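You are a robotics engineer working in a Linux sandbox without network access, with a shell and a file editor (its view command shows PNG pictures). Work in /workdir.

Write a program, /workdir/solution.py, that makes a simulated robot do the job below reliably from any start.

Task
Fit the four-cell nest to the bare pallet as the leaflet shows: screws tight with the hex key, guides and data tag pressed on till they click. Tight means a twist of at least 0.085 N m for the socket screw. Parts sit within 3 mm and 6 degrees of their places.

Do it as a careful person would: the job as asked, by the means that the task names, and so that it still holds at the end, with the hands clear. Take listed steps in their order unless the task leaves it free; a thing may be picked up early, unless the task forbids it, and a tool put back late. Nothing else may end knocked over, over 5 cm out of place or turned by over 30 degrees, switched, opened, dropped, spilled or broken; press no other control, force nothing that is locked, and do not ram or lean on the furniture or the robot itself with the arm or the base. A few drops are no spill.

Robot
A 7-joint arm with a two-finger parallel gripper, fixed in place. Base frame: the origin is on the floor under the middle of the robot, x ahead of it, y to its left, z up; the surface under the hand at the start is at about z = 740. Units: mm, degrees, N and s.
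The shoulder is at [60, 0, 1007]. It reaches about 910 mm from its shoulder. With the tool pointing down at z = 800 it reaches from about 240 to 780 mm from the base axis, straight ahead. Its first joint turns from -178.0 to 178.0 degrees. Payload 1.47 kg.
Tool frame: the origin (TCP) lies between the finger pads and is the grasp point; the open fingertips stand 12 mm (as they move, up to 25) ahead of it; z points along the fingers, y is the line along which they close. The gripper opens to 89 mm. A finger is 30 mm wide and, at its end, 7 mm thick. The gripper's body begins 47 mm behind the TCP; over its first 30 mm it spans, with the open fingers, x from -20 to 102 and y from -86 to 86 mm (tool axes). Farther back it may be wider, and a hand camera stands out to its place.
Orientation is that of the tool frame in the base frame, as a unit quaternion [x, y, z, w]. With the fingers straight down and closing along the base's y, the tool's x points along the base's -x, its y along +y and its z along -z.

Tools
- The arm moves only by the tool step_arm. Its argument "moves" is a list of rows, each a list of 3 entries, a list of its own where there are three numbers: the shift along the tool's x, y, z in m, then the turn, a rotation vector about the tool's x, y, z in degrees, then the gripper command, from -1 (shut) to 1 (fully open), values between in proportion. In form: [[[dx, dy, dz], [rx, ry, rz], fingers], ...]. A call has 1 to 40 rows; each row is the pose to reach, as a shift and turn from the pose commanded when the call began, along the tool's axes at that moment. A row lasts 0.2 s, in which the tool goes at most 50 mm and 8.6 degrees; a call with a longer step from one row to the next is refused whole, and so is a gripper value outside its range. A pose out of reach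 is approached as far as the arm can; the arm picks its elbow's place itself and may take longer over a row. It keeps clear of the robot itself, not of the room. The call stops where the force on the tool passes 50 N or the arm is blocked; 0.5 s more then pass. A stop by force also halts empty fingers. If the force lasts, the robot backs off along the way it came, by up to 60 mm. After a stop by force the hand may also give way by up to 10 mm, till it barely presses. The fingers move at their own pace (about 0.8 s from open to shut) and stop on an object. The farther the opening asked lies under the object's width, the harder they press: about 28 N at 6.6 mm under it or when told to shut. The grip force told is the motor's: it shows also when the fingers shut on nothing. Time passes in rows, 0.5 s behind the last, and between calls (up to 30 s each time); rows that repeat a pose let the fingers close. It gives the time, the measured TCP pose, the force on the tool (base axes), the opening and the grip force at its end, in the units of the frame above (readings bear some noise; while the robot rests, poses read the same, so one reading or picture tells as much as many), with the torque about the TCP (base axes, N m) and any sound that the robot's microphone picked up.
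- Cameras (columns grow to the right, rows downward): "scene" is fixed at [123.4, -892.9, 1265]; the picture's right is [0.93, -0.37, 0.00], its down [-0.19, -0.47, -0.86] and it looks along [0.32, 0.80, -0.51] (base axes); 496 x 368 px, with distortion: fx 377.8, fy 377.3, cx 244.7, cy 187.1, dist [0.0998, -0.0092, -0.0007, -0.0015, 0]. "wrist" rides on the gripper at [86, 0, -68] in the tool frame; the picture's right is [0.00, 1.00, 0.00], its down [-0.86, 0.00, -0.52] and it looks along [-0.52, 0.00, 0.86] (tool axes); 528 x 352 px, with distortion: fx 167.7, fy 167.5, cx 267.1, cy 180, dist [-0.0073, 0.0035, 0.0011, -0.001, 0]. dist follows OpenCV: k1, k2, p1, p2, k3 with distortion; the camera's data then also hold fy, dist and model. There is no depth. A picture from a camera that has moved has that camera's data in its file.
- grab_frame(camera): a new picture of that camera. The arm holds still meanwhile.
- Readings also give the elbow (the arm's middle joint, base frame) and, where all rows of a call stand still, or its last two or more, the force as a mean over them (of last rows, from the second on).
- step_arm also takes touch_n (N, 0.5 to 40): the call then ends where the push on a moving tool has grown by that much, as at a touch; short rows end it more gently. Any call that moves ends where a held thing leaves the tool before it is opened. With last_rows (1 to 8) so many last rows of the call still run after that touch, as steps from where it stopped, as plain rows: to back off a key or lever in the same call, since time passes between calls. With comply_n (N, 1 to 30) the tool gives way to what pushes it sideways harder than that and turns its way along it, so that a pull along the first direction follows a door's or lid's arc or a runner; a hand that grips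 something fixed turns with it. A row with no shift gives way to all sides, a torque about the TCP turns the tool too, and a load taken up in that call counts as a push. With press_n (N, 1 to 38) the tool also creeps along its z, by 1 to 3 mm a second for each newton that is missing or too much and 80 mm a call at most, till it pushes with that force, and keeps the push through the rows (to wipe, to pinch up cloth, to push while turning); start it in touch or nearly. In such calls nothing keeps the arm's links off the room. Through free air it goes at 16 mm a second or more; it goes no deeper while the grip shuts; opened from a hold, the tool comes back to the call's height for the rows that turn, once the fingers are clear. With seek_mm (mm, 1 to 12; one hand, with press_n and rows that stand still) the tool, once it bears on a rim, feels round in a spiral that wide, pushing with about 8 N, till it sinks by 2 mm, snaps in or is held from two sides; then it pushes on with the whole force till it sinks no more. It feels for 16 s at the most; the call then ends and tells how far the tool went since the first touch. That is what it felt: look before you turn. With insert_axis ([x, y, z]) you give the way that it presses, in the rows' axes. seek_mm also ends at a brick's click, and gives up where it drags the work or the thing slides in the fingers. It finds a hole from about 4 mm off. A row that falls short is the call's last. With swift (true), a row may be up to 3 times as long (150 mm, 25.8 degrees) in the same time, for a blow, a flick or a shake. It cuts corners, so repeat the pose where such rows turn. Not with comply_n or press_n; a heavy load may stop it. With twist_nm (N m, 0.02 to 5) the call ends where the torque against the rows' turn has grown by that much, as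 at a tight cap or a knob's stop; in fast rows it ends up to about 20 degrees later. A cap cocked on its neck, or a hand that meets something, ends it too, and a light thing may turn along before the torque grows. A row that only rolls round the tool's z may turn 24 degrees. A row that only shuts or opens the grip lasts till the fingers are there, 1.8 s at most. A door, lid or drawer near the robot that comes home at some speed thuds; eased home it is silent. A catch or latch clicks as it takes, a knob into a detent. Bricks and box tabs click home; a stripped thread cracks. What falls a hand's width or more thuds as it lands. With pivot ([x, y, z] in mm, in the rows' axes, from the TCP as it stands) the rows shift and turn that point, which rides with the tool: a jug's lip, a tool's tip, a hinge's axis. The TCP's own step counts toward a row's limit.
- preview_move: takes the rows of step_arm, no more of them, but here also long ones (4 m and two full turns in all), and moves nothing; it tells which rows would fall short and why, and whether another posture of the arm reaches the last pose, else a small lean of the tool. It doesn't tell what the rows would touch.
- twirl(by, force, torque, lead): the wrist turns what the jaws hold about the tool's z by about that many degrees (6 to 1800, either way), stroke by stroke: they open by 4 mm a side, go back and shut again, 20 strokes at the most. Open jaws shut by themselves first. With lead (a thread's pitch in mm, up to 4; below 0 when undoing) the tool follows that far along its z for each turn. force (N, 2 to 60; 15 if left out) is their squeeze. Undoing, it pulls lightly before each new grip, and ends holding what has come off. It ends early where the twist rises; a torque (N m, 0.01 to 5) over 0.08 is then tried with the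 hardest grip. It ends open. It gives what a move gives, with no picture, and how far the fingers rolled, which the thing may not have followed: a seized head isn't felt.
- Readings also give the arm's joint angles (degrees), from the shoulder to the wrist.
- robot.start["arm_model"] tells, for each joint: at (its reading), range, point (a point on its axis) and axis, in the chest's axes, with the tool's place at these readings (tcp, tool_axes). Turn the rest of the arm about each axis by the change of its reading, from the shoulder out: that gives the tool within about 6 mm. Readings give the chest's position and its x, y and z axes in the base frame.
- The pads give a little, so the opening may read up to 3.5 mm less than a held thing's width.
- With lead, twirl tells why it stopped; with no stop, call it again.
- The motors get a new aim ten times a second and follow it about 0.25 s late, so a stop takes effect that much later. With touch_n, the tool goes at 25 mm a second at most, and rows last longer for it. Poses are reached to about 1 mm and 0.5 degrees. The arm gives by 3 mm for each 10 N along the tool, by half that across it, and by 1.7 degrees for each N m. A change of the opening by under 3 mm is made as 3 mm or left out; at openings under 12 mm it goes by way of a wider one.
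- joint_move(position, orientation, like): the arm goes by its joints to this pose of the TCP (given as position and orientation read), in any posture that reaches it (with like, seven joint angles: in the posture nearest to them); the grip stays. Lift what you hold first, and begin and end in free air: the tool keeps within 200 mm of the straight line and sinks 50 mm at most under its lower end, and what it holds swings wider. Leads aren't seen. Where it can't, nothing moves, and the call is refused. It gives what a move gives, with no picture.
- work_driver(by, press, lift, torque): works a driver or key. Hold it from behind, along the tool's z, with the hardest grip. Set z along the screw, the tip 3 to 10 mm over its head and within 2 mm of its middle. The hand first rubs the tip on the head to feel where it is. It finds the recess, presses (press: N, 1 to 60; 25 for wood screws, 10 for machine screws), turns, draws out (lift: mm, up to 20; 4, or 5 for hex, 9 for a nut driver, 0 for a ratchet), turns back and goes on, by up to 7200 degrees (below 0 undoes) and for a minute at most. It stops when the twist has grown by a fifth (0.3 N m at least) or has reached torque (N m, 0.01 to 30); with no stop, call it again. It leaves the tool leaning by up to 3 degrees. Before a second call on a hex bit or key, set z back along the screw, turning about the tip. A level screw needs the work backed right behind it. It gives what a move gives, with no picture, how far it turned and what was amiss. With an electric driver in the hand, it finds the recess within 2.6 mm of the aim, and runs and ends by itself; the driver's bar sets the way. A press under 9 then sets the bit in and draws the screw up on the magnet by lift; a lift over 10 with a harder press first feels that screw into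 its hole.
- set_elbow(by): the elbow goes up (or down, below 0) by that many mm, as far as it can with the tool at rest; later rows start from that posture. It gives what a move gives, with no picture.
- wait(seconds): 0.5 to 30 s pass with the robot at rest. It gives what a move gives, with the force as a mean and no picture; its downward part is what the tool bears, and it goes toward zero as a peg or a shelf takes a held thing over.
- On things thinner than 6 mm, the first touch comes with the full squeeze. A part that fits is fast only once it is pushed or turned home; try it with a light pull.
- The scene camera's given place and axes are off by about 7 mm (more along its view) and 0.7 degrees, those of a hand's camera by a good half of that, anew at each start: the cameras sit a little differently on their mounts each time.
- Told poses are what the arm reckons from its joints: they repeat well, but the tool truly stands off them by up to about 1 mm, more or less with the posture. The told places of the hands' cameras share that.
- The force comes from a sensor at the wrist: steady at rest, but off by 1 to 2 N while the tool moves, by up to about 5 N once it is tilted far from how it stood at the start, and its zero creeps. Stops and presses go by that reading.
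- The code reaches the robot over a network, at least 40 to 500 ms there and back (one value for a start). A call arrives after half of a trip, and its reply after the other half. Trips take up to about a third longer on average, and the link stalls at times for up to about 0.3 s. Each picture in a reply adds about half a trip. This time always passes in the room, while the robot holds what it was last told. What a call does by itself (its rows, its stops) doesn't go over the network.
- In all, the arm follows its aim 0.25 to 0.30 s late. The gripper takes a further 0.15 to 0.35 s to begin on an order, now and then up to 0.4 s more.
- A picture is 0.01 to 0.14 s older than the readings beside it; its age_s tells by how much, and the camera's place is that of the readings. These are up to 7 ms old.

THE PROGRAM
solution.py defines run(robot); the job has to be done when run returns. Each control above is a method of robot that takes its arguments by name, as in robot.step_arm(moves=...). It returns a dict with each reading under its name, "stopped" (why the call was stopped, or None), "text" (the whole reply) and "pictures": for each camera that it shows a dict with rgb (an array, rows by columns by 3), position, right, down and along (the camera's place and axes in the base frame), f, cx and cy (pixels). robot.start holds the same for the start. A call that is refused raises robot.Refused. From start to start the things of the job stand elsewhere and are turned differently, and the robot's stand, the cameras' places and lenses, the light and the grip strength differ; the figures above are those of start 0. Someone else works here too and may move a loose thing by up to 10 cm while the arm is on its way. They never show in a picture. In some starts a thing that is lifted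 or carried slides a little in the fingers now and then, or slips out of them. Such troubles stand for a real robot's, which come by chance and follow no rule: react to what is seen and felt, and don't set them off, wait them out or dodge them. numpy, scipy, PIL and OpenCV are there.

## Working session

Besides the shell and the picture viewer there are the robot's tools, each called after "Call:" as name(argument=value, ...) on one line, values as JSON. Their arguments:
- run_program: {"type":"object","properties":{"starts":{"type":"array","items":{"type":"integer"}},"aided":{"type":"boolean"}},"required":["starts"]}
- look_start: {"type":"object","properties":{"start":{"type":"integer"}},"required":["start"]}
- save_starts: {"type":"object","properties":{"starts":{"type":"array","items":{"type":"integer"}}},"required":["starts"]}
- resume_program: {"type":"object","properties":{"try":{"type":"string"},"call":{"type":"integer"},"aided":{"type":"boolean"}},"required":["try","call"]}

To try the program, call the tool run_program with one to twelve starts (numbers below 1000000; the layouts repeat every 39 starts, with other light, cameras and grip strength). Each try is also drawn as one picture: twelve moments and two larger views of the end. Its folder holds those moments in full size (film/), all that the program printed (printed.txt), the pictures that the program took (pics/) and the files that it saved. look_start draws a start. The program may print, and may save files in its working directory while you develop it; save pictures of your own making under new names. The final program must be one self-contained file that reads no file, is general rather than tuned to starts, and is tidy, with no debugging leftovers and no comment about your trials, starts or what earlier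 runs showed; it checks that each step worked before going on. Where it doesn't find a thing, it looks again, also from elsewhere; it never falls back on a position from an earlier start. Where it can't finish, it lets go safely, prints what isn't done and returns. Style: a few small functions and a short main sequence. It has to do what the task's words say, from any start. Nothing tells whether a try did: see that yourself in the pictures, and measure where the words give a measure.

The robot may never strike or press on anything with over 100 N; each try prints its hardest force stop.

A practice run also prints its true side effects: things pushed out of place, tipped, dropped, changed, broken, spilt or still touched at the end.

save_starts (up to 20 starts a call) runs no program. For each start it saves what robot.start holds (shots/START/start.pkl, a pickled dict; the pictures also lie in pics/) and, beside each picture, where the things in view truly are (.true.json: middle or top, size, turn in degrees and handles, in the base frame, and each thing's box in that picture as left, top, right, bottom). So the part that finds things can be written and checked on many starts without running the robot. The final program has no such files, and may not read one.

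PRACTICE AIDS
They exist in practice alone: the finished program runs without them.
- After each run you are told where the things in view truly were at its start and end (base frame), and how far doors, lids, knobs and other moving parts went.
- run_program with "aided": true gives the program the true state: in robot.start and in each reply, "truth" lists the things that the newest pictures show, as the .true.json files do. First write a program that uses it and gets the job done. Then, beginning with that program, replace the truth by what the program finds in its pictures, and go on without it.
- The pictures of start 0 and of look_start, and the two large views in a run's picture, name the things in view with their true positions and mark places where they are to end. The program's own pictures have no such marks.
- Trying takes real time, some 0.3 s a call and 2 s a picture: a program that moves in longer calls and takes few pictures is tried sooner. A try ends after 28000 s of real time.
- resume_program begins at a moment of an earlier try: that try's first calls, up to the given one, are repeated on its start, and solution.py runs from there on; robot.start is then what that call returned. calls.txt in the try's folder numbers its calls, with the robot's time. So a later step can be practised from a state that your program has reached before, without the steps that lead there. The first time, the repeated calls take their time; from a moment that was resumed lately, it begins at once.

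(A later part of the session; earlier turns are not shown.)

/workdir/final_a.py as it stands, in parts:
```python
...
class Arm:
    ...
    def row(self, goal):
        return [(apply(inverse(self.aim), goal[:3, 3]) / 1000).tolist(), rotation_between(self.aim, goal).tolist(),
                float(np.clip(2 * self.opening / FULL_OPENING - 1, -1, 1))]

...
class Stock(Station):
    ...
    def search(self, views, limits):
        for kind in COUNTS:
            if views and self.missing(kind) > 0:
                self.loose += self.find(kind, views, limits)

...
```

View /workdir/v/a.png

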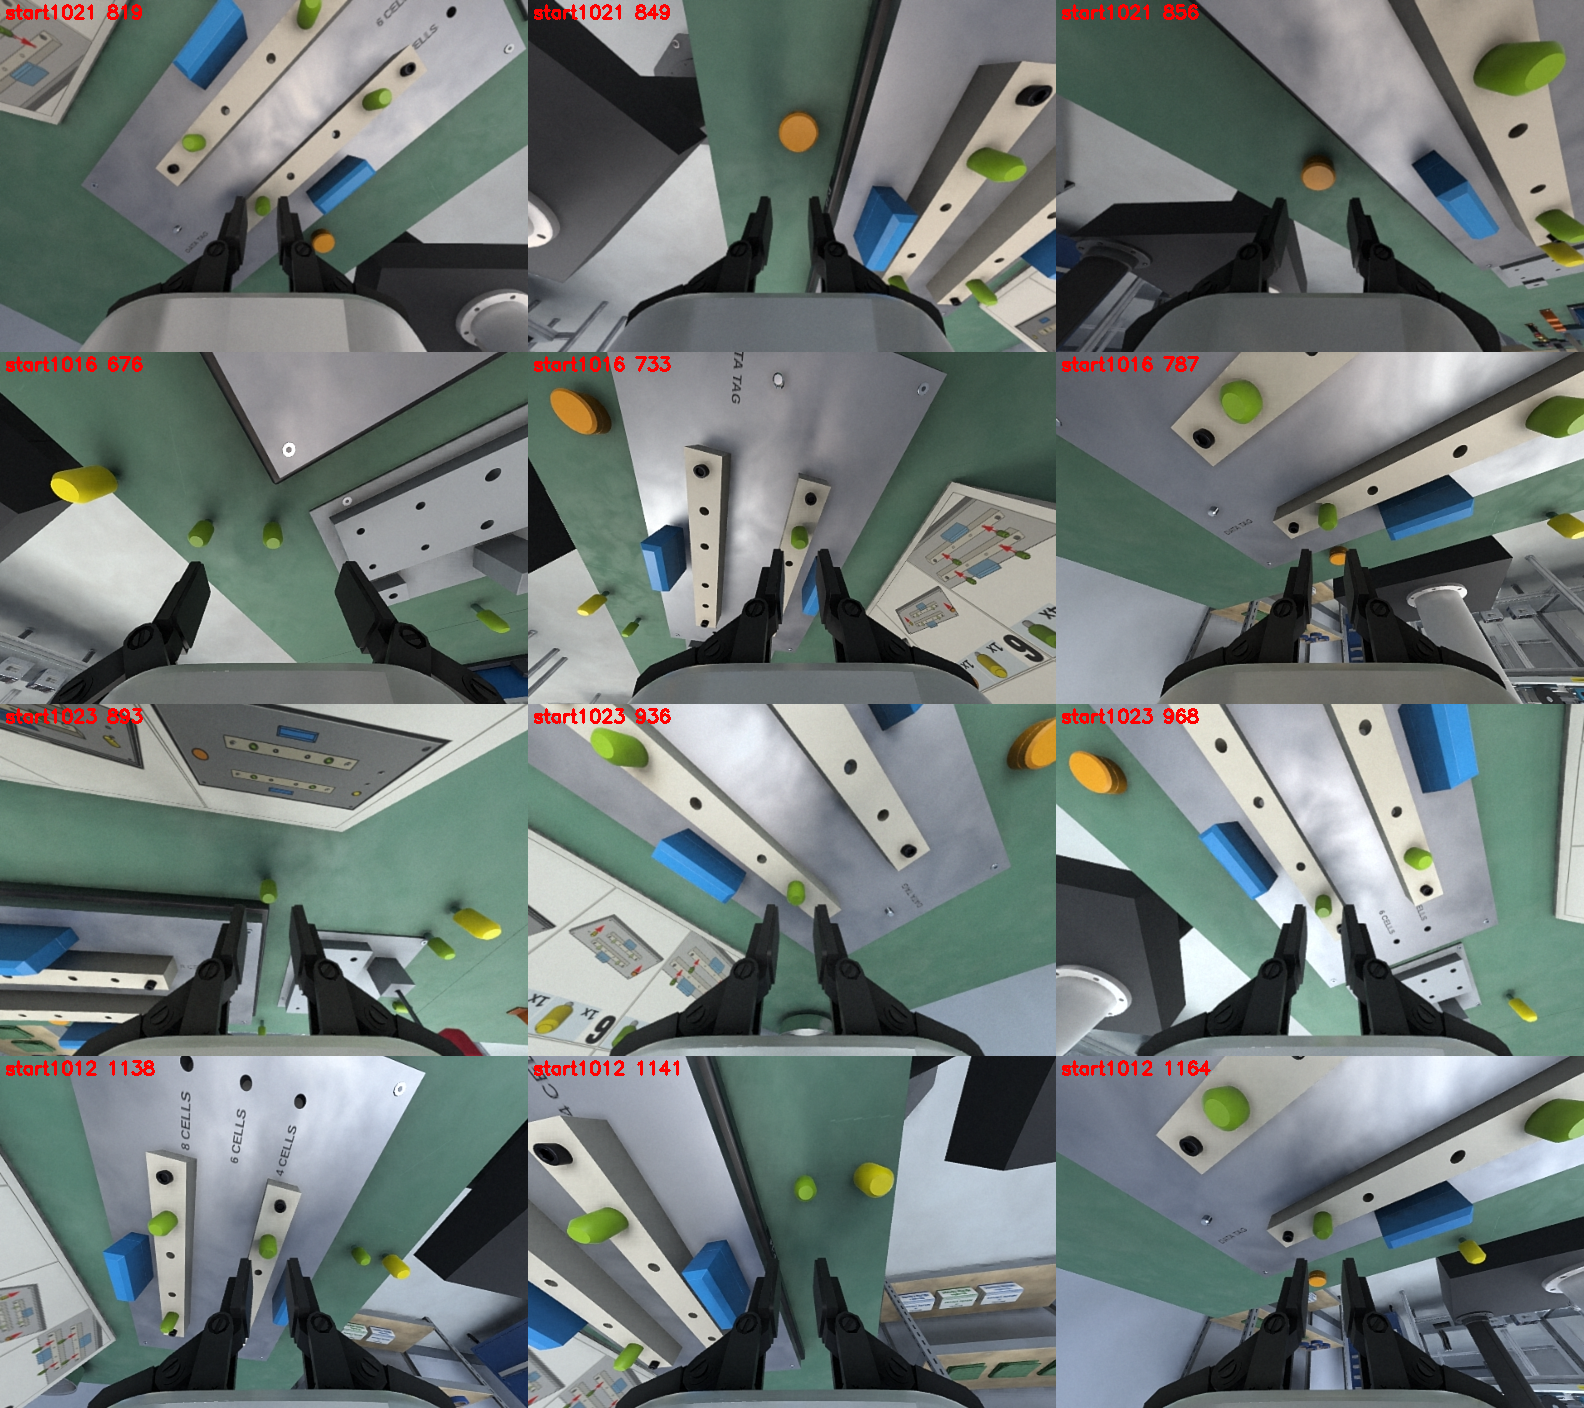

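View /workdir/runs/048_start1021/film.png

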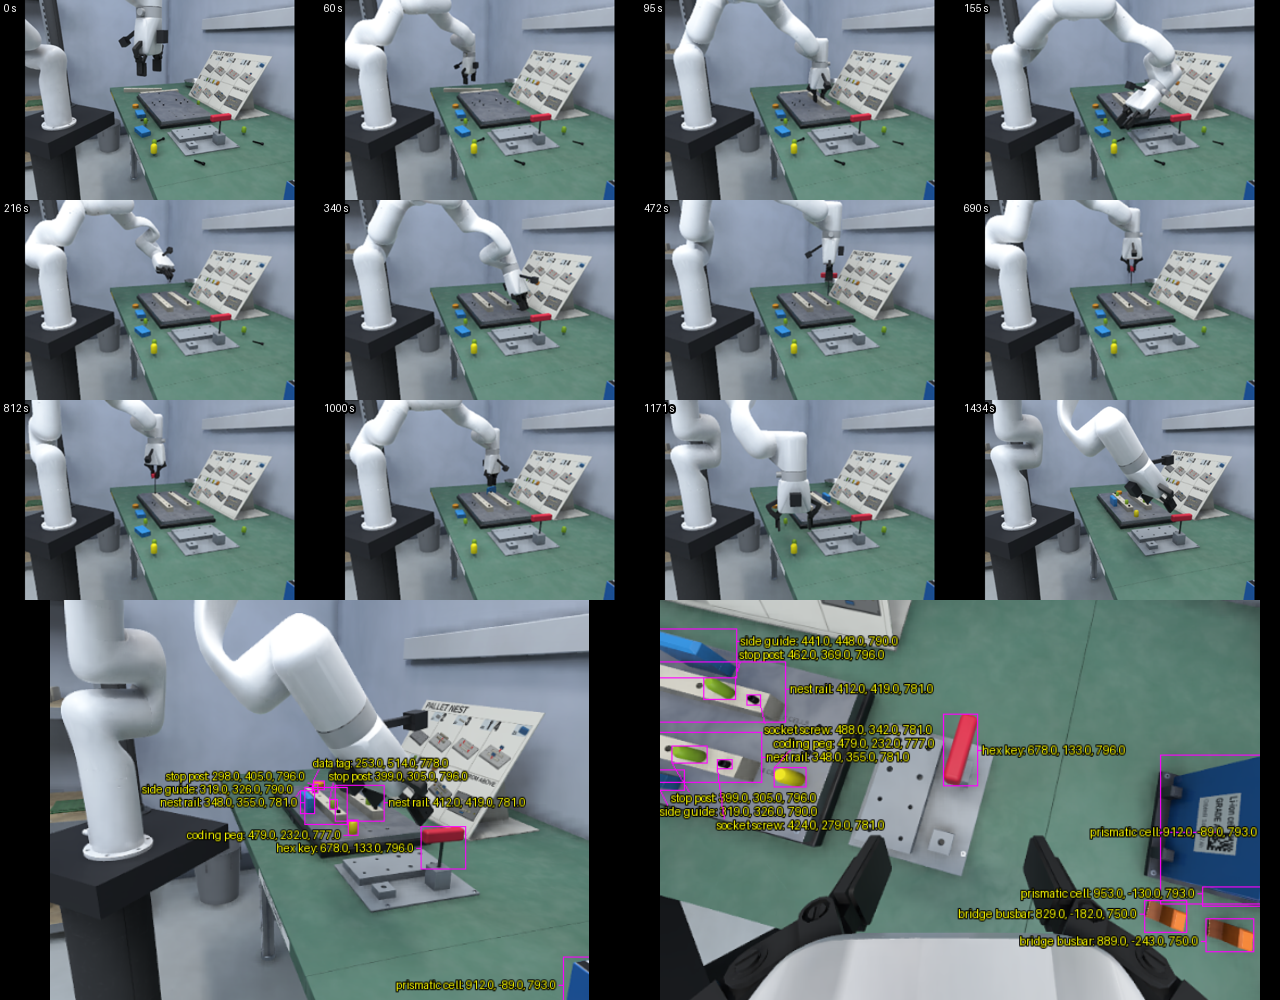

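Call:
run_program(starts=[1024,1025,1026,1027,1028,1029,1030,1031,1032,1033,1034,1035], aided=false)

```text
start 1024: the program ran to its end; ended at 1506 s after 848 calls; force stops 0; side effects: none; picture: runs/049_start1024/film.png
truly, at the start (base frame, mm): nest rail middle [520.0, 338.0, 751.0], turned -3.0 degrees; stop post middle [638.0, -266.0, 756.0], turned 102.0 degrees; stop post middle [349.0, -212.0, 756.0], turned -134.0 degrees; nest rail middle [487.0, 470.0, 751.0], turned 134.0 degrees; stop post middle [389.0, -383.0, 756.0], turned 132.0 degrees; stop post middle [365.0, -249.0, 756.0], turned 170.0 degrees; coding peg middle [690.0, -199.0, 759.0], turned 91.0 degrees; side guide middle [313.0, 107.0, 749.0], turned 17.0 degrees; socket screw middle [412.0, -197.0, 746.0], turned 66.0 degrees; socket screw middle [295.0, -228.0, 744.0], turned 131.0 degrees; side guide middle [317.0, -114.0, 749.0], turned -77.0 degrees; socket screw middle [330.0, -14.0, 744.0], turned -105.0 degrees; socket screw middle [711.0, -254.0, 744.0], turned -174.0 degrees; data tag middle [321.0, 230.0, 748.0], turned -111.0 degrees; bare pallet middle [492.0, 55.0, 761.0], turned -90.0 degrees; leaflet middle [796.0, 74.0, 873.0], turned -97.0 degrees
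truly, at the end (base frame, mm): nest rail middle [447.0, 56.0, 781.0], turned -90.0 degrees; stop post middle [538.0, 126.0, 796.0], turned 167.0 degrees; stop post middle [447.0, 126.0, 796.0], turned -133.0 degrees; nest rail middle [537.0, 56.0, 781.0], turned 90.0 degrees; stop post middle [448.0, -16.0, 796.0], turned -140.0 degrees; stop post middle [538.0, -16.0, 796.0], turned 170.0 degrees; coding peg middle [452.0, -125.0, 777.0], turned 27.0 degrees; side guide middle [406.0, 55.0, 790.0], turned 90.0 degrees; socket screw middle [537.0, -53.0, 781.0], turned 17.0 degrees; side guide middle [579.0, 55.0, 790.0], turned -90.0 degrees; socket screw middle [447.0, -53.0, 781.0], turned 42.0 degrees; data tag middle [492.0, 235.0, 778.0], turned -93.0 degrees; hex key middle [523.0, -336.0, 796.0], turned 0.0 degrees; bare pallet middle [492.0, 55.0, 761.0], turned -90.0 degrees; prismatic cell middle [532.0, -658.0, 793.0], turned -90.0 degrees
the nest is fitted

start 1025: the program ran to its end; ended at 1827 s after 835 calls; force stops 0; side effects: none; picture: runs/049_start1025/film.png
truly, at the start (base frame, mm): nest rail middle [461.0, 283.0, 751.0], turned -12.0 degrees; stop post middle [277.0, -416.0, 756.0], turned -47.0 degrees; stop post middle [452.0, -453.0, 756.0], turned 162.0 degrees; nest rail middle [515.0, 407.0, 751.0], turned 154.0 degrees; stop post middle [645.0, -366.0, 756.0], turned 135.0 degrees; stop post middle [661.0, -320.0, 756.0], turned 87.0 degrees; coding peg middle [350.0, -322.0, 750.0], turned 100.0 degrees; side guide middle [312.0, 111.0, 749.0], turned -84.0 degrees; socket screw middle [460.0, -353.0, 748.0], turned 10.0 degrees; socket screw middle [427.0, -248.0, 746.0], turned -176.0 degrees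; side guide middle [274.0, -290.0, 749.0], turned -101.0 degrees; socket screw middle [330.0, -284.0, 744.0], turned 121.0 degrees; socket screw middle [624.0, -272.0, 744.0], turned -156.0 degrees; data tag middle [301.0, -185.0, 748.0], turned -53.0 degrees; bare pallet middle [492.0, 5.0, 761.0], turned -90.0 degrees
truly, at the end (base frame, mm): nest rail middle [447.0, 5.0, 781.0], turned -90.0 degrees; stop post middle [537.0, 76.0, 796.0], turned 85.0 degrees; stop post middle [537.0, -65.0, 796.0], turned -124.0 degrees; nest rail middle [537.0, 5.0, 781.0], turned 90.0 degrees; stop post middle [447.0, 76.0, 796.0], turned 117.0 degrees; stop post middle [447.0, -66.0, 796.0], turned 162.0 degrees; coding peg middle [452.0, -175.0, 777.0], turned 132.0 degrees; side guide middle [406.0, 5.0, 790.0], turned -90.0 degrees; side guide middle [579.0, 5.0, 790.0], turned -90.0 degrees; socket screw middle [447.0, -103.0, 781.0], turned -133.0 degrees; data tag middle [492.0, 185.0, 778.0], turned -55.0 degrees; hex key middle [523.0, -385.0, 796.0], turned 0.0 degrees; bare pallet middle [492.0, 5.0, 761.0], turned -90.0 degrees; leaflet middle [817.0, -3.0, 873.0], turned -92.0 degrees; prismatic cell middle [532.0, -708.0, 793.0], turned -90.0 degrees
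the nest is fitted

start 1026: the program ran to its end; ended at 1366 s after 762 calls; force stops 0; side effects: none; picture: runs/049_start1026/film.png
truly, at the start (base frame, mm): nest rail middle [263.0, 660.0, 751.0], turned -142.0 degrees; stop post middle [552.0, 462.0, 756.0], turned 82.0 degrees; stop post middle [572.0, -9.0, 756.0], turned -136.0 degrees; nest rail middle [72.0, 662.0, 751.0], turned 10.0 degrees; stop post middle [705.0, 272.0, 756.0], turned 129.0 degrees; stop post middle [576.0, 63.0, 760.0], turned 25.0 degrees; coding peg middle [768.0, 157.0, 759.0], turned 90.0 degrees; side guide middle [216.0, 294.0, 749.0], turned 51.0 degrees; socket screw middle [514.0, 188.0, 744.0], turned -33.0 degrees; socket screw middle [387.0, 122.0, 744.0], turned -111.0 degrees; side guide middle [308.0, 209.0, 749.0], turned 98.0 degrees; socket screw middle [482.0, 31.0, 744.0], turned 166.0 degrees; socket screw middle [427.0, 60.0, 744.0], turned -73.0 degrees; data tag middle [79.0, 485.0, 748.0], turned 35.0 degrees; bare pallet middle [380.0, 387.0, 761.0], turned -45.0 degrees
truly, at the end (base frame, mm): nest rail middle [348.0, 355.0, 781.0], turned 135.0 degrees; stop post middle [362.0, 469.0, 796.0], turned 125.0 degrees; stop post middle [462.0, 368.0, 796.0], turned -61.0 degrees; nest rail middle [412.0, 419.0, 781.0], turned -45.0 degrees; stop post middle [298.0, 405.0, 796.0], turned 129.0 degrees; stop post middle [398.0, 304.0, 796.0], turned 95.0 degrees; coding peg middle [479.0, 231.0, 777.0], turned 75.0 degrees; side guide middle [319.0, 326.0, 790.0], turned 135.0 degrees; side guide middle [441.0, 448.0, 790.0], turned 135.0 degrees; socket screw middle [488.0, 342.0, 781.0], turned 36.0 degrees; socket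 screw middle [424.0, 279.0, 781.0], turned 100.0 degrees; data tag middle [253.0, 514.0, 778.0], turned 26.0 degrees; hex key middle [676.0, 131.0, 796.0], turned 45.0 degrees; prismatic cell middle [912.0, -89.0, 793.0], turned -45.0 degrees; bridge busbar middle [829.0, -182.0, 750.0], turned -49.0 degrees; prismatic cell middle [953.0, -130.0, 793.0], turned -45.0 degrees
the nest is fitted

start 1027: the program ran to its end; ended at 1644 s after 839 calls; force stops 0; side effects: none; picture: runs/049_start1027/film.png
truly, at the start (base frame, mm): nest rail middle [453.0, 322.0, 751.0], turned 163.0 degrees; stop post middle [279.0, -282.0, 756.0], turned -116.0 degrees; stop post middle [459.0, -421.0, 760.0], turned -41.0 degrees; nest rail middle [440.0, 469.0, 751.0], turned 164.0 degrees; stop post middle [637.0, -285.0, 756.0], turned 150.0 degrees; stop post middle [307.0, -364.0, 756.0], turned 69.0 degrees; coding peg middle [449.0, -358.0, 763.0], turned -179.0 degrees; side guide middle [280.0, -67.0, 749.0], turned -99.0 degrees; socket screw middle [629.0, -332.0, 744.0], turned -93.0 degrees; socket screw middle [534.0, -505.0, 744.0], turned 144.0 degrees; side guide middle [312.0, -202.0, 749.0], turned 175.0 degrees; socket screw middle [353.0, -323.0, 744.0], turned 143.0 degrees; socket screw middle [399.0, -239.0, 744.0], turned -113.0 degrees; data tag middle [302.0, 50.0, 748.0], turned 4.0 degrees; bare pallet middle [492.0, 5.0, 761.0], turned -90.0 degrees; leaflet middle [800.0, -45.0, 873.0], turned -81.0 degrees
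truly, at the end (base frame, mm): nest rail middle [537.0, 5.0, 781.0], turned 90.0 degrees; stop post middle [447.0, 75.0, 796.0], turned -126.0 degrees; stop post middle [537.0, -66.0, 796.0], turned -39.0 degrees; nest rail middle [447.0, 5.0, 781.0], turned 90.0 degrees; stop post middle [537.0, 76.0, 796.0], turned -156.0 degrees; stop post middle [447.0, -66.0, 796.0], turned 70.0 degrees; coding peg middle [452.0, -175.0, 777.0], turned 180.0 degrees; side guide middle [406.0, 5.0, 790.0], turned -90.0 degrees; socket screw middle [537.0, -103.0, 781.0], turned -6.0 degrees; socket screw middle [447.0, -103.0, 781.0], turned 45.0 degrees; side guide middle [579.0, 5.0, 790.0], turned -90.0 degrees; data tag middle [492.0, 185.0, 778.0], turned 63.0 degrees; hex key middle [523.0, -385.0, 796.0], turned 0.0 degrees; bare pallet middle [492.0, 5.0, 761.0], turned -90.0 degrees; leaflet middle [800.0, -45.0, 873.0], turned -81.0 degrees; prismatic cell middle [532.0, -708.0, 793.0], turned -90.0 degrees
trying again: the key has shifted in the fingers
trying again: it slipped out of the fingers
the nest is fitted

start 1028: the program ran to its end; ended at 1502 s after 864 calls; force stops 0; side effects: none; picture: runs/049_start1028/film.png
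truly, at the start (base frame, mm): nest rail middle [450.0, 369.0, 751.0], turned 3.0 degrees; stop post middle [263.0, -180.0, 756.0], turned 173.0 degrees; stop post middle [361.0, -262.0, 760.0], turned 138.0 degrees; nest rail middle [321.0, 464.0, 751.0], turned 20.0 degrees; stop post middle [562.0, -237.0, 756.0], turned 9.0 degrees; stop post middle [558.0, -199.0, 756.0], turned -126.0 degrees; coding peg middle [678.0, -150.0, 759.0], turned -19.0 degrees; side guide middle [272.0, 186.0, 749.0], turned -77.0 degrees; socket screw middle [255.0, 2.0, 744.0], turned -163.0 degrees; socket screw middle [327.0, -184.0, 746.0], turned 140.0 degrees; side guide middle [245.0, 91.0, 749.0], turned -67.0 degrees; socket screw middle [264.0, -277.0, 744.0], turned 118.0 degrees; socket screw middle [488.0, -314.0, 748.0], turned -164.0 degrees; data tag middle [535.0, 493.0, 748.0], turned 84.0 degrees; bare pallet middle [442.0, 105.0, 761.0], turned -90.0 degrees; hex key middle [472.0, -285.0, 796.0], turned 0.0 degrees
truly, at the end (base frame, mm): nest rail middle [487.0, 105.0, 781.0], turned -90.0 degrees; stop post middle [397.0, 176.0, 796.0], turned 161.0 degrees; stop post middle [397.0, 34.0, 796.0], turned -136.0 degrees; nest rail middle [397.0, 105.0, 781.0], turned -90.0 degrees; stop post middle [487.0, 176.0, 796.0], turned 100.0 degrees; stop post middle [488.0, 34.0, 796.0], turned -125.0 degrees; coding peg middle [402.0, -75.0, 777.0], turned 43.0 degrees; side guide middle [356.0, 105.0, 790.0], turned 90.0 degrees; socket screw middle [397.0, -3.0, 781.0], turned 169.0 degrees; side guide middle [529.0, 105.0, 790.0], turned 90.0 degrees; socket screw middle [487.0, -3.0, 781.0], turned 79.0 degrees; data tag middle [442.0, 285.0, 778.0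], turned 112.0 degrees; hex key middle [471.0, -285.0, 796.0], turned 0.0 degrees; prismatic cell middle [482.0, -608.0, 793.0], turned -90.0 degrees; bridge busbar middle [357.0, -615.0, 750.0], turned -94.0 degrees; prismatic cell middle [482.0, -666.0, 793.0], turned -90.0 degrees
the nest is fitted

start 1029: the program ran to its end; ended at 2539 s after 1267 calls; force stops 0; side effects: none; picture: runs/049_start1029/film.png
truly, at the start (base frame, mm): nest rail middle [170.0, 719.0, 751.0], turned 47.0 degrees; stop post middle [642.0, 389.0, 756.0], turned 87.0 degrees; stop post middle [673.0, 364.0, 756.0], turned -156.0 degrees; nest rail middle [74.0, 753.0, 751.0], turned 47.0 degrees; stop post middle [387.0, 147.0, 756.0], turned -139.0 degrees; stop post middle [415.0, 197.0, 756.0], turned -153.0 degrees; coding peg middle [454.0, 180.0, 759.0], turned -94.0 degrees; side guide middle [65.0, 536.0, 749.0], turned -37.0 degrees; socket screw middle [563.0, 199.0, 748.0], turned -150.0 degrees; socket screw middle [514.0, 323.0, 744.0], turned -158.0 degrees; side guide middle [322.0, 238.0, 749.0], turned 151.0 degrees; socket screw middle [672.0, 118.0, 744.0], turned -117.0 degrees; socket screw middle [594.0, 101.0, 744.0], turned -27.0 degrees; data tag middle [191.0, 388.0, 748.0], turned -136.0 degrees; bare pallet middle [344.0, 493.0, 761.0], turned -45.0 degrees
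truly, at the end (base frame, mm): nest rail middle [376.0, 525.0, 781.0], turned -45.0 degrees; stop post middle [262.0, 511.0, 796.0], turned 97.0 degrees; stop post middle [363.0, 410.0, 796.0], turned -140.0 degrees; nest rail middle [313.0, 461.0, 781.0], turned -45.0 degrees; stop post middle [326.0, 575.0, 796.0], turned -155.0 degrees; stop post middle [427.0, 475.0, 796.0], turned -111.0 degrees; coding peg middle [443.0, 337.0, 777.0], turned -73.0 degrees; side guide middle [406.0, 554.0, 790.0], turned 135.0 degrees; side guide middle [283.0, 432.0, 790.0], turned 135.0 degrees; socket screw middle [453.0, 448.0, 781.0], turned -29.0 degrees; socket screw middle [389.0, 385.0, 781.0], turned 123.0 degrees; data tag middle [217.0, 620.0, 778.0], turned -77.0 degrees; hex key middle [642.0, 240.0, 796.0], turned 45.0 degrees; prismatic cell middle [877.0, 17.0, 793.0], turned -45.0 degrees; bridge busbar middle [793.0, -76.0, 750.0], turned -49.0 degrees; prismatic cell middle [918.0, -24.0, 793.0], turned -45.0 degrees
trying again: the rail seems to have moved
trying again: the key has shifted in the fingers
trying again: the key has shifted in the fingers
trying again: the key does not stand in its place
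trying again: the key has shifted in the fingers
trying again: the key has shifted in the fingers
trying again: the key has shifted in the fingers
trying again: the key has shifted in the fingers
trying again: the key has shifted in the fingers
trying again: the side guide does not go in
trying again: it slipped out of the fingers
trying again: it slipped out of the fingers
the nest is fitted

start 1030: the program ran to its end; ended at 1531 s after 890 calls; force stops 0; side effects: none; picture: runs/049_start1030/film.png
truly, at the start (base frame, mm): nest rail middle [515.0, 277.0, 751.0], turned 2.0 degrees; stop post middle [445.0, -367.0, 760.0], turned 122.0 degrees; stop post middle [297.0, -92.0, 756.0], turned 140.0 degrees; nest rail middle [394.0, 398.0, 751.0], turned -151.0 degrees; stop post middle [295.0, -222.0, 756.0], turned 70.0 degrees; stop post middle [364.0, -399.0, 748.0], turned -49.0 degrees; coding peg middle [338.0, -221.0, 759.0], turned 107.0 degrees; side guide middle [304.0, 222.0, 749.0], turned -108.0 degrees; socket screw middle [500.0, -455.0, 744.0], turned -93.0 degrees; socket screw middle [587.0, -276.0, 746.0], turned 31.0 degrees; side guide middle [314.0, -358.0, 749.0], turned 18.0 degrees; socket screw middle [300.0, -152.0, 744.0], turned -117.0 degrees; socket screw middle [304.0, -293.0, 744.0], turned -102.0 degrees; data tag middle [285.0, 134.0, 748.0], turned -156.0 degrees; bare pallet middle [492.0, 5.0, 761.0], turned -90.0 degrees
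truly, at the end (base frame, mm): nest rail middle [537.0, 5.0, 781.0], turned -90.0 degrees; stop post middle [537.0, -66.0, 796.0], turned 179.0 degrees; stop post middle [447.0, -66.0, 796.0], turned 179.0 degrees; nest rail middle [447.0, 5.0, 781.0], turned 90.0 degrees; stop post middle [537.0, 76.0, 796.0], turned 71.0 degrees; stop post middle [448.0, 76.0, 796.0], turned -146.0 degrees; coding peg middle [452.0, -175.0, 777.0], turned 140.0 degrees; side guide middle [406.0, 5.0, 790.0], turned 90.0 degrees; side guide middle [579.0, 5.0, 790.0], turned 90.0 degrees; socket screw middle [447.0, -103.0, 781.0], turned 42.0 degrees; data tag middle [492.0, 185.0, 778.0], turned 135.0 degrees; hex key middle [521.0, -385.0, 796.0], turned 0.0 degrees; leaflet middle [743.0, -119.0, 873.0], turned -89.0 degrees; bare pallet middle [492.0, 5.0, 761.0], turned -90.0 degrees; prismatic cell middle [532.0, -708.0, 793.0], turned -90.0 degrees
trying again: the key has shifted in the fingers
trying again: the key has shifted in the fingers
trying again: the side guide seems to have moved
the nest is fitted

start 1031: the program ran to its end; ended at 1769 s after 868 calls; force stops 0; side effects: none; picture: runs/049_start1031/film.png
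truly, at the start (base frame, mm): nest rail middle [456.0, 337.0, 751.0], turned 169.0 degrees; stop post middle [296.0, -199.0, 756.0], turned 173.0 degrees; stop post middle [308.0, -267.0, 756.0], turned -56.0 degrees; nest rail middle [545.0, 210.0, 751.0], turned 17.0 degrees; stop post middle [312.0, -538.0, 756.0], turned 80.0 degrees; stop post middle [437.0, -458.0, 758.0], turned -51.0 degrees; coding peg middle [641.0, -504.0, 759.0], turned 117.0 degrees; side guide middle [305.0, -24.0, 760.0], turned -117.0 degrees; socket screw middle [372.0, -354.0, 744.0], turned 176.0 degrees; socket screw middle [303.0, -438.0, 744.0], turned -111.0 degrees; side guide middle [266.0, -368.0, 749.0], turned 20.0 degrees; socket screw middle [582.0, -418.0, 746.0], turned 41.0 degrees; socket screw middle [306.0, -493.0, 744.0], turned 161.0 degrees; data tag middle [327.0, -107.0, 748.0], turned -43.0 degrees; bare pallet middle [492.0, -95.0, 761.0], turned -90.0 degrees; hex key middle [522.0, -485.0, 796.0], turned 0.0 degrees
truly, at the end (base frame, mm): nest rail middle [537.0, -95.0, 781.0], turned 90.0 degrees; stop post middle [447.0, -165.0, 796.0], turned 166.0 degrees; stop post middle [537.0, -24.0, 796.0], turned -42.0 degrees; nest rail middle [447.0, -95.0, 781.0], turned -90.0 degrees; stop post middle [538.0, -166.0, 796.0], turned 90.0 degrees; stop post middle [447.0, -23.0, 796.0], turned -57.0 degrees; coding peg middle [453.0, -275.0, 777.0], turned 92.0 degrees; side guide middle [579.0, -95.0, 790.0], turned -90.0 degrees; side guide middle [406.0, -95.0, 790.0], turned -90.0 degrees; data tag middle [492.0, 85.0, 778.0], turned -1.0 degrees; hex key middle [521.0, -485.0, 796.0], turned 0.0 degrees; bare pallet middle [492.0, -95.0, 761.0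], turned -90.0 degrees; leaflet middle [777.0, -177.0, 873.0], turned -78.0 degrees; prismatic cell middle [532.0, -808.0, 793.0], turned -90.0 degrees
trying again: the screw seems to have moved
trying again: the data tag does not go in
trying again: the data tag does not go in
the nest is fitted

start 1032: the program ran to its end; ended at 1412 s after 778 calls; force stops 0; side effects: none; picture: runs/049_start1032/film.png
truly, at the start (base frame, mm): nest rail middle [174.0, 590.0, 751.0], turned 36.0 degrees; stop post middle [578.0, 35.0, 760.0], turned 143.0 degrees; stop post middle [559.0, 197.0, 760.0], turned -117.0 degrees; nest rail middle [78.0, 642.0, 751.0], turned 30.0 degrees; stop post middle [468.0, 91.0, 756.0], turned -43.0 degrees; stop post middle [814.0, 315.0, 756.0], turned -1.0 degrees; coding peg middle [675.0, 409.0, 759.0], turned 43.0 degrees; side guide middle [424.0, 44.0, 749.0], turned -100.0 degrees; socket screw middle [696.0, 25.0, 744.0], turned -166.0 degrees; socket screw middle [358.0, 118.0, 744.0], turned -160.0 degrees; side guide middle [505.0, 7.0, 749.0], turned 28.0 degrees; socket screw middle [604.0, -25.0, 744.0], turned -108.0 degrees; data tag middle [72.0, 441.0, 748.0], turned 12.0 degrees; bare pallet middle [380.0, 387.0, 761.0], turned -45.0 degrees
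truly, at the end (base frame, mm): nest rail middle [348.0, 355.0, 781.0], turned -45.0 degrees; stop post middle [362.0, 469.0, 796.0], turned -114.0 degrees; stop post middle [398.0, 305.0, 796.0], turned -80.0 degrees; nest rail middle [412.0, 419.0, 781.0], turned -45.0 degrees; stop post middle [463.0, 369.0, 796.0], turned -34.0 degrees; stop post middle [298.0, 405.0, 796.0], turned -4.0 degrees; coding peg middle [479.0, 231.0, 777.0], turned 81.0 degrees; side guide middle [319.0, 326.0, 790.0], turned 135.0 degrees; side guide middle [441.0, 448.0, 790.0], turned 135.0 degrees; data tag middle [253.0, 514.0, 778.0], turned -19.0 degrees; hex key middle [675.0, 131.0, 796.0], turned 45.0 degrees; bare pallet middle [380.0, 387.0, 761.0], turned -45.0 degrees; prismatic cell middle [912.0, -89.0, 793.0], turned -45.0 degrees
the nest is fitted

start 1033: the program ran to its end; ended at 1599 s after 851 calls; force stops 0; side effects: none; picture: runs/049_start1033/film.png
truly, at the start (base frame, mm): nest rail middle [551.0, 416.0, 751.0], turned 173.0 degrees; stop post middle [327.0, -59.0, 756.0], turned -111.0 degrees; stop post middle [395.0, -269.0, 756.0], turned 71.0 degrees; nest rail middle [492.0, 534.0, 751.0], turned -30.0 degrees; stop post middle [338.0, -287.0, 756.0], turned 58.0 degrees; stop post middle [652.0, -144.0, 756.0], turned -99.0 degrees; coding peg middle [357.0, -139.0, 759.0], turned -155.0 degrees; side guide middle [488.0, -145.0, 760.0], turned -1.0 degrees; socket screw middle [359.0, -90.0, 744.0], turned -95.0 degrees; socket screw middle [549.0, -182.0, 760.0], turned -40.0 degrees; side guide middle [340.0, -202.0, 749.0], turned -179.0 degrees; socket screw middle [539.0, -361.0, 744.0], turned 14.0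 degrees; socket screw middle [399.0, -159.0, 744.0], turned 170.0 degrees; data tag middle [367.0, -3.0, 748.0], turned 57.0 degrees; bare pallet middle [542.0, 105.0, 761.0], turned -90.0 degrees; hex key middle [572.0, -285.0, 796.0], turned 0.0 degrees
truly, at the end (base frame, mm): nest rail middle [587.0, 106.0, 781.0], turned 90.0 degrees; stop post middle [497.0, 176.0, 796.0], turned -121.0 degrees; stop post middle [587.0, 177.0, 796.0], turned -180.0 degrees; nest rail middle [497.0, 105.0, 781.0], turned -90.0 degrees; stop post middle [497.0, 34.0, 796.0], turned 61.0 degrees; stop post middle [588.0, 34.0, 796.0], turned -70.0 degrees; coding peg middle [502.0, -75.0, 777.0], turned -4.0 degrees; side guide middle [629.0, 105.0, 790.0], turned 90.0 degrees; socket screw middle [497.0, -3.0, 781.0], turned 49.0 degrees; side guide middle [456.0, 105.0, 790.0], turned 90.0 degrees; data tag middle [542.0, 285.0, 778.0], turned 25.0 degrees; hex key middle [572.0, -285.0, 796.0], turned 0.0 degrees; bare pallet middle [542.0, 105.0, 761.0], turned -90.0 degrees; leaflet middle [848.0, 92.0, 873.0], turned -88.0 degrees; prismatic cell middle [582.0, -608.0, 793.0], turned -90.0 degrees
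trying again: it slipped out of the fingers
trying again: the key has shifted in the fingers
trying again: the key has shifted in the fingers
trying again: the key has shifted in the fingers
the nest is fitted

start 1034: the program ran to its end; ended at 1540 s after 856 calls; force stops 0; side effects: none; picture: runs/049_start1034/film.png
truly, at the start (base frame, mm): nest rail middle [528.0, 356.0, 751.0], turned 8.0 degrees; stop post middle [692.0, -213.0, 756.0], turned 0.0 degrees; stop post middle [297.0, -212.0, 756.0], turned -99.0 degrees; nest rail middle [446.0, 479.0, 751.0], turned -160.0 degrees; stop post middle [288.0, -174.0, 756.0], turned -59.0 degrees; stop post middle [563.0, -411.0, 756.0], turned -156.0 degrees; coding peg middle [438.0, -402.0, 750.0], turned -162.0 degrees; side guide middle [315.0, 39.0, 749.0], turned 161.0 degrees; socket screw middle [376.0, -442.0, 744.0], turned -68.0 degrees; socket screw middle [450.0, -350.0, 748.0], turned 36.0 degrees; side guide middle [312.0, -61.0, 749.0], turned -110.0 degrees; socket screw middle [371.0, -363.0, 746.0], turned -174.0 degrees; socket screw middle [399.0, -197.0, 744.0], turned -112.0 degrees; data tag middle [319.0, 178.0, 748.0], turned -103.0 degrees; bare pallet middle [492.0, 55.0, 761.0], turned -90.0 degrees
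truly, at the end (base frame, mm): nest rail middle [447.0, 55.0, 781.0], turned -90.0 degrees; stop post middle [538.0, 126.0, 796.0], turned 74.0 degrees; stop post middle [448.0, -16.0, 796.0], turned -90.0 degrees; nest rail middle [537.0, 55.0, 781.0], turned 90.0 degrees; stop post middle [447.0, 126.0, 796.0], turned -50.0 degrees; stop post middle [538.0, -16.0, 796.0], turned -75.0 degrees; coding peg middle [452.0, -125.0, 777.0], turned -139.0 degrees; side guide middle [406.0, 55.0, 790.0], turned -90.0 degrees; side guide middle [579.0, 55.0, 790.0], turned -90.0 degrees; data tag middle [492.0, 235.0, 778.0], turned -67.0 degrees; hex key middle [522.0, -335.0, 796.0], turned 0.0 degrees; bare pallet middle [492.0, 55.0, 761.0], turned -90.0 degrees; prismatic cell middle [532.0, -658.0, 793.0], turned -90.0 degrees
trying again: it slipped out of the fingers
trying again: it slipped out of the fingers
the nest is fitted

start 1035: the program ran to its end; ended at 1682 s after 903 calls; force stops 0; side effects: none; picture: runs/049_start1035/film.png
truly, at the start (base frame, mm): nest rail middle [105.0, 666.0, 751.0], turned -117.0 degrees; stop post middle [424.0, 150.0, 748.0], turned 134.0 degrees; stop post middle [489.0, 228.0, 763.0], turned -168.0 degrees; nest rail middle [10.0, 789.0, 751.0], turned -118.0 degrees; stop post middle [647.0, 330.0, 756.0], turned -131.0 degrees; stop post middle [659.0, 135.0, 756.0], turned -37.0 degrees; coding peg middle [614.0, 95.0, 759.0], turned 18.0 degrees; side guide middle [178.0, 356.0, 760.0], turned -37.0 degrees; socket screw middle [343.0, 192.0, 744.0], turned -72.0 degrees; socket screw middle [575.0, 207.0, 748.0], turned 49.0 degrees; side guide middle [211.0, 227.0, 749.0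], turned -52.0 degrees; socket screw middle [243.0, 293.0, 744.0], turned -155.0 degrees; socket screw middle [294.0, 179.0, 744.0], turned -164.0 degrees; data tag middle [-3.0, 501.0, 748.0], turned 15.0 degrees; bare pallet middle [309.0, 457.0, 761.0], turned -45.0 degrees; hex key middle [606.0, 203.0, 796.0], turned 45.0 degrees
truly, at the end (base frame, mm): nest rail middle [341.0, 489.0, 781.0], turned 135.0 degrees; stop post middle [227.0, 475.0, 796.0], turned 146.0 degrees; stop post middle [391.0, 439.0, 796.0], turned -125.0 degrees; nest rail middle [277.0, 426.0, 781.0], turned 135.0 degrees; stop post middle [328.0, 376.0, 796.0], turned -51.0 degrees; stop post middle [291.0, 540.0, 796.0], turned -20.0 degrees; coding peg middle [408.0, 302.0, 777.0], turned 51.0 degrees; side guide middle [370.0, 519.0, 790.0], turned -45.0 degrees; side guide middle [248.0, 396.0, 790.0], turned 135.0 degrees; data tag middle [182.0, 585.0, 778.0], turned -15.0 degrees; hex key middle [606.0, 203.0, 796.0], turned 45.0 degrees; bare pallet middle [309.0, 458.0, 761.0], turned -45.0 degrees; leaflet middle [503.0, 664.0, 873.0], turned -47.0 degrees; prismatic cell middle [841.0, -18.0, 793.0], turned -45.0 degrees
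trying again: the data tag does not go in
the nest is fitted
```

```bash
cd /workdir && cat > screwview.py <<'EOF'
import glob, re, json, cv2, numpy as np
P={1024:(492,55,-90),1025:(492,5,-90),1026:(380,387,-45),1027:(492,5,-90),1028:(442,105,-90),1029:(344,493,-45),
   1030:(492,5,-90),1031:(492,-95,-90),1032:(380,387,-45),1033:(542,105,-90),1034:(492,55,-90),1035:(309,457,-45)}
rows=[]
for s,(x,y,a) in P.items():
    fs=sorted(glob.glob(f'runs/049_start{s}/pics/*_wrist.png'), key=lambda f:int(re.search(r'/(\d+)_wrist',f).group(1)))[-50:]
    c,sn=np.cos(np.radians(a)),np.sin(np.radians(a)); row=[]
    for u in(-108,108):
        for v in(-45,45):
            p=np.array([x+c*u-sn*v,y+sn*u+c*v,794.]); best=None
            for f in fs:
                j=json.load(open(f[:-3]+'json')); d=p-j['position']; z=d@j['along']
                if z<30: continue
                px=j['cx']+j['f']*(d@j['right'])/z; py=j['cy']+j['f']*(d@j['down'])/z
                if not(30<px<498 and 30<py<185): continue
                steep=-d[2]/np.linalg.norm(d)
                cost=np.linalg.norm(d)+300*abs(steep-0.72)
                if best is None or cost<best[0]: best=(cost,f,px,py,z)
            if best is None: row.append(np.zeros((130,130,3),np.uint8)); continue
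            _,f,px,py,z=best; r=int(167*20/z)+2
            im=cv2.resize(cv2.getRectSubPix(cv2.imread(f),(2*r,2*r),(px,py)),(130,130),interpolation=cv2.INTER_CUBIC)
            cv2.putText(im,f'{s}',(2,12),0,0.45,(0,0,255),1); row.append(im)
    rows.append(np.hstack(row+[np.full((130,8,3),255,np.uint8)]))
cv2.imwrite('v/a.png',np.vstack([np.hstack(rows[i:i+2]) for i in range(0,12,2)]))
EOF
python3 screwview.py
```

```text
(no output)
```

View /workdir/v/a.png

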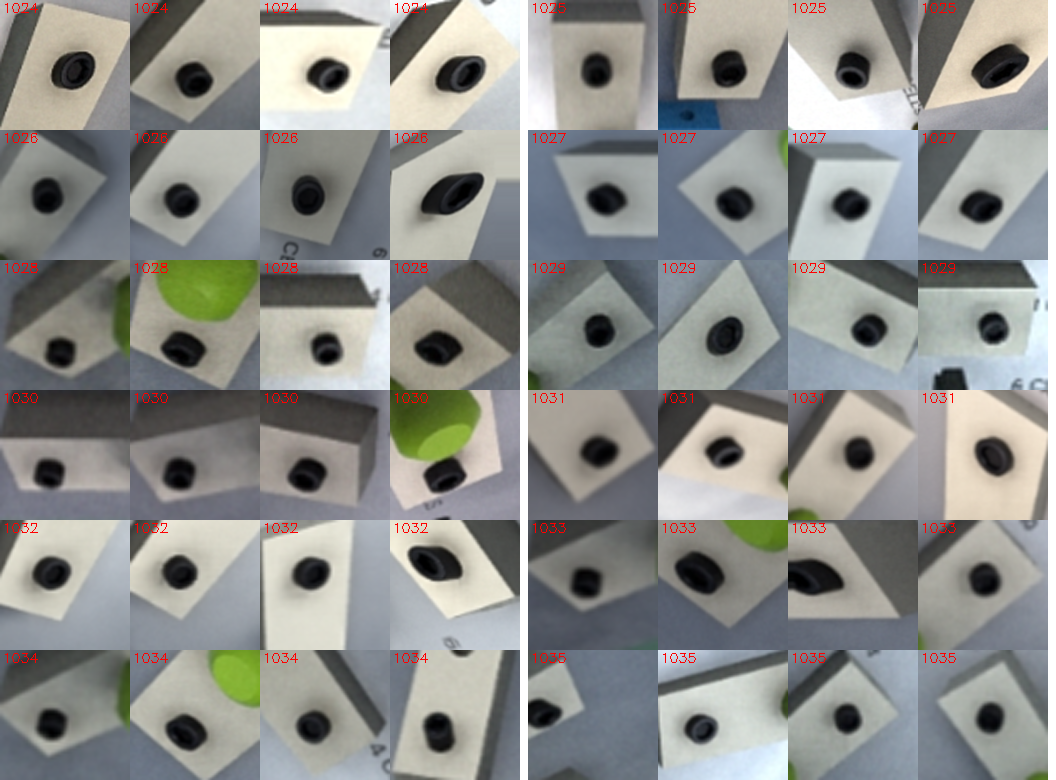

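Call:
run_program(starts=[1036,1037,1038], aided=false)

```text
start 1036: the program ran to its end; ended at 1771 s after 964 calls; force stops 0; side effects: none; picture: runs/050_start1036/film.png
truly, at the start (base frame, mm): nest rail middle [623.0, 290.0, 751.0], turned 5.0 degrees; stop post middle [293.0, -312.0, 756.0], turned 121.0 degrees; stop post middle [325.0, -95.0, 756.0], turned 88.0 degrees; nest rail middle [391.0, 355.0, 751.0], turned -177.0 degrees; stop post middle [311.0, -455.0, 756.0], turned -88.0 degrees; stop post middle [389.0, -261.0, 760.0], turned 145.0 degrees; coding peg middle [331.0, -252.0, 759.0], turned -6.0 degrees; side guide middle [325.0, 29.0, 749.0], turned 97.0 degrees; socket screw middle [463.0, -476.0, 744.0], turned -57.0 degrees; socket screw middle [333.0, -394.0, 744.0], turned -68.0 degrees; side guide middle [315.0, -154.0, 749.0], turned 166.0 degrees; socket screw middle [583.0, -284.0, 746.0], turned -15.0 degrees; socket screw middle [387.0, -371.0, 748.0], turned -94.0 degrees; data tag middle [284.0, 232.0, 748.0], turned 172.0 degrees; bare pallet middle [492.0, 5.0, 761.0], turned -90.0 degrees
truly, at the end (base frame, mm): nest rail middle [447.0, 5.0, 781.0], turned -90.0 degrees; stop post middle [537.0, -66.0, 796.0], turned -154.0 degrees; stop post middle [447.0, 76.0, 796.0], turned 83.0 degrees; nest rail middle [537.0, 5.0, 781.0], turned 90.0 degrees; stop post middle [447.0, -66.0, 796.0], turned 0.0 degrees; stop post middle [537.0, 76.0, 796.0], turned -124.0 degrees; coding peg middle [452.0, -175.0, 777.0], turned -22.0 degrees; side guide middle [406.0, 5.0, 790.0], turned -90.0 degrees; side guide middle [579.0, 5.0, 790.0], turned 90.0 degrees; socket screw middle [447.0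, 113.0, 781.0], turned -141.0 degrees; data tag middle [492.0, 185.0, 778.0], turned 110.0 degrees; hex key middle [523.0, -385.0, 796.0], turned 0.0 degrees; leaflet middle [783.0, -63.0, 873.0], turned -103.0 degrees; bare pallet middle [492.0, 5.0, 761.0], turned -90.0 degrees; prismatic cell middle [532.0, -708.0, 793.0], turned -90.0 degrees
trying again: the key has shifted in the fingers
trying again: the key has shifted in the fingers
trying again: the key has shifted in the fingers
trying again: the key has shifted in the fingers
trying again: the key has shifted in the fingers
the nest is fitted

start 1037: the program ran to its end; ended at 1283 s after 746 calls; force stops 0; side effects: none; picture: runs/050_start1037/film.png
truly, at the start (base frame, mm): nest rail middle [277.0, 599.0, 751.0], turned 43.0 degrees; stop post middle [658.0, -31.0, 756.0], turned 165.0 degrees; stop post middle [802.0, 277.0, 756.0], turned 144.0 degrees; nest rail middle [189.0, 630.0, 751.0], turned -137.0 degrees; stop post middle [755.0, 303.0, 756.0], turned 141.0 degrees; stop post middle [693.0, 85.0, 760.0], turned 124.0 degrees; coding peg middle [511.0, 105.0, 759.0], turned -139.0 degrees; side guide middle [315.0, 245.0, 749.0], turned -59.0 degrees; socket screw middle [472.0, 136.0, 744.0], turned -126.0 degrees; socket screw middle [513.0, 55.0, 744.0], turned 164.0 degrees; side guide middle [390.0, 157.0, 749.0], turned -41.0 degrees; socket screw middle [455.0, 90.0, 744.0], turned -112.0 degrees; socket screw middle [561.0, 12.0, 744.0], turned -170.0 degrees; data tag middle [192.0, 391.0, 748.0], turned -65.0 degrees; bare pallet middle [450.0, 387.0, 761.0], turned -45.0 degrees
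truly, at the end (base frame, mm): nest rail middle [419.0, 355.0, 781.0], turned -45.0 degrees; stop post middle [533.0, 369.0, 796.0], turned 167.0 degrees; stop post middle [369.0, 406.0, 796.0], turned 140.0 degrees; nest rail middle [483.0, 419.0, 781.0], turned 135.0 degrees; stop post middle [469.0, 305.0, 796.0], turned -178.0 degrees; stop post middle [432.0, 469.0, 796.0], turned -164.0 degrees; coding peg middle [549.0, 232.0, 777.0], turned -109.0 degrees; side guide middle [389.0, 326.0, 790.0], turned 135.0 degrees; socket screw middle [406.0, 495.0, 781.0], turned -94.0 degrees; socket screw middle [342.0, 431.0, 781.0], turned 43.0 degrees; side guide middle [512.0, 448.0, 790.0], turned 135.0 degrees; socket screw middle [559.0, 342.0, 781.0], turned 94.0 degrees; data tag middle [323.0, 514.0, 778.0], turned -44.0 degrees; hex key middle [749.0, 133.0, 796.0], turned 45.0 degrees; bare pallet middle [451.0, 387.0, 761.0], turned -45.0 degrees; prismatic cell middle [983.0, -89.0, 793.0], turned -45.0 degrees
trying again: the side guide seems to have moved
the nest is fitted

start 1038: the program ran to its end; ended at 1397 s after 731 calls; force stops 0; side effects: none; picture: runs/050_start1038/film.png
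truly, at the start (base frame, mm): nest rail middle [133.0, 694.0, 751.0], turned 50.0 degrees; stop post middle [220.0, 404.0, 756.0], turned -79.0 degrees; stop post middle [531.0, 525.0, 756.0], turned -90.0 degrees; nest rail middle [0.0, 728.0, 751.0], turned 40.0 degrees; stop post middle [603.0, 367.0, 748.0], turned -39.0 degrees; stop post middle [548.0, 158.0, 760.0], turned -169.0 degrees; coding peg middle [646.0, 393.0, 759.0], turned 140.0 degrees; side guide middle [482.0, 130.0, 749.0], turned -16.0 degrees; socket screw middle [462.0, 250.0, 746.0], turned 77.0 degrees; socket screw middle [304.0, 247.0, 744.0], turned -176.0 degrees; side guide middle [148.0, 443.0, 749.0], turned 36.0 degrees; socket screw middle [188.0, 357.0, 744.0], turned -110.0 degrees; socket screw middle [691.0, 221.0, 746.0], turned -41.0 degrees; data tag middle [32.0, 569.0, 748.0], turned 160.0 degrees; bare pallet middle [344.0, 493.0, 761.0], turned -45.0 degrees; hex key middle [641.0, 238.0, 796.0], turned 45.0 degrees
truly, at the end (base frame, mm): nest rail middle [377.0, 525.0, 781.0], turned -45.0 degrees; stop post middle [427.0, 475.0, 796.0], turned -115.0 degrees; stop post middle [363.0, 411.0, 796.0], turned -126.0 degrees; nest rail middle [313.0, 461.0, 781.0], turned -45.0 degrees; stop post middle [262.0, 512.0, 796.0], turned 11.0 degrees; stop post middle [326.0, 575.0, 796.0], turned -103.0 degrees; coding peg middle [444.0, 338.0, 777.0], turned 111.0 degrees; side guide middle [406.0, 554.0, 790.0], turned 135.0 degrees; side guide middle [283.0, 432.0, 790.0], turned 135.0 degrees; socket screw middle [453.0, 448.0, 781.0], turned 90.0 degrees; data tag middle [217.0, 620.0, 778.0], turned 159.0 degrees; hex key middle [640.0, 238.0, 796.0], turned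 45.0 degrees; bare pallet middle [344.0, 493.0, 761.0], turned -45.0 degrees; prismatic cell middle [877.0, 17.0, 793.0], turned -45.0 degrees; bridge busbar middle [793.0, -76.0, 750.0], turned -49.0 degrees
the nest is fitted
```

```bash
cd /workdir && D=$(ls -d runs/047_* runs/048_* runs/049_* runs/050_*); echo $D | wc -w; for d in $D; do cmp -s $d/solution.py solution.py || echo differs $d; done
for d in $D; do cat $d/printed.txt; done | sort | uniq -c | sort -rn
for k in "slipped out" "key has shifted" "does not go in" "in the way of the fingers" "seems to have moved" "the nest is fitted"; do echo "$k: $(for d in $D; do grep -l "$k" $d/printed.txt; done | wc -l) tries"; done
echo; grep -n -i -E "open\(|pickle|imwrite|truth|\.load\(|\.save|TODO|debug|start [0-9]|trial" solution.py; grep -n "^import\|^from" solution.py; python3 -m pyflakes solution.py 2>&1 | head
```

```text
39
     57 trying again: the key has shifted in the fingers
     39 the nest is fitted
     27 trying again: it slipped out of the fingers
      6 trying again: the side guide does not go in
      5 trying again: the rail seems to have moved
      4 trying again: the side guide seems to have moved
      4 trying again: the data tag does not go in
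      2 trying again: there is no room for the hand
      2 trying again: the screw seems to have moved
      2 trying again: something is in the way of the fingers
      1 trying again: the stop post seems to have moved
      1 trying again: the screw is not properly between the fingers
      1 trying again: the rail is not properly between the fingers
      1 trying again: the key does not stand in its place
      1 trying again: the data tag seems to have moved
      1 trying again: the camera could not be calibrated
slipped out: 14 tries
key has shifted: 21 tries
does not go in: 9 tries
in the way of the fingers: 1 tries
seems to have moved: 11 tries
the nest is fitted: 39 tries

8:import contextlib
9:import itertools
10:from dataclasses import dataclass
12:import cv2
13:import numpy as np
14:from scipy.optimize import least_squares
15:from scipy.spatial.transform import Rotation
python3.13: No module named pyflakes
```

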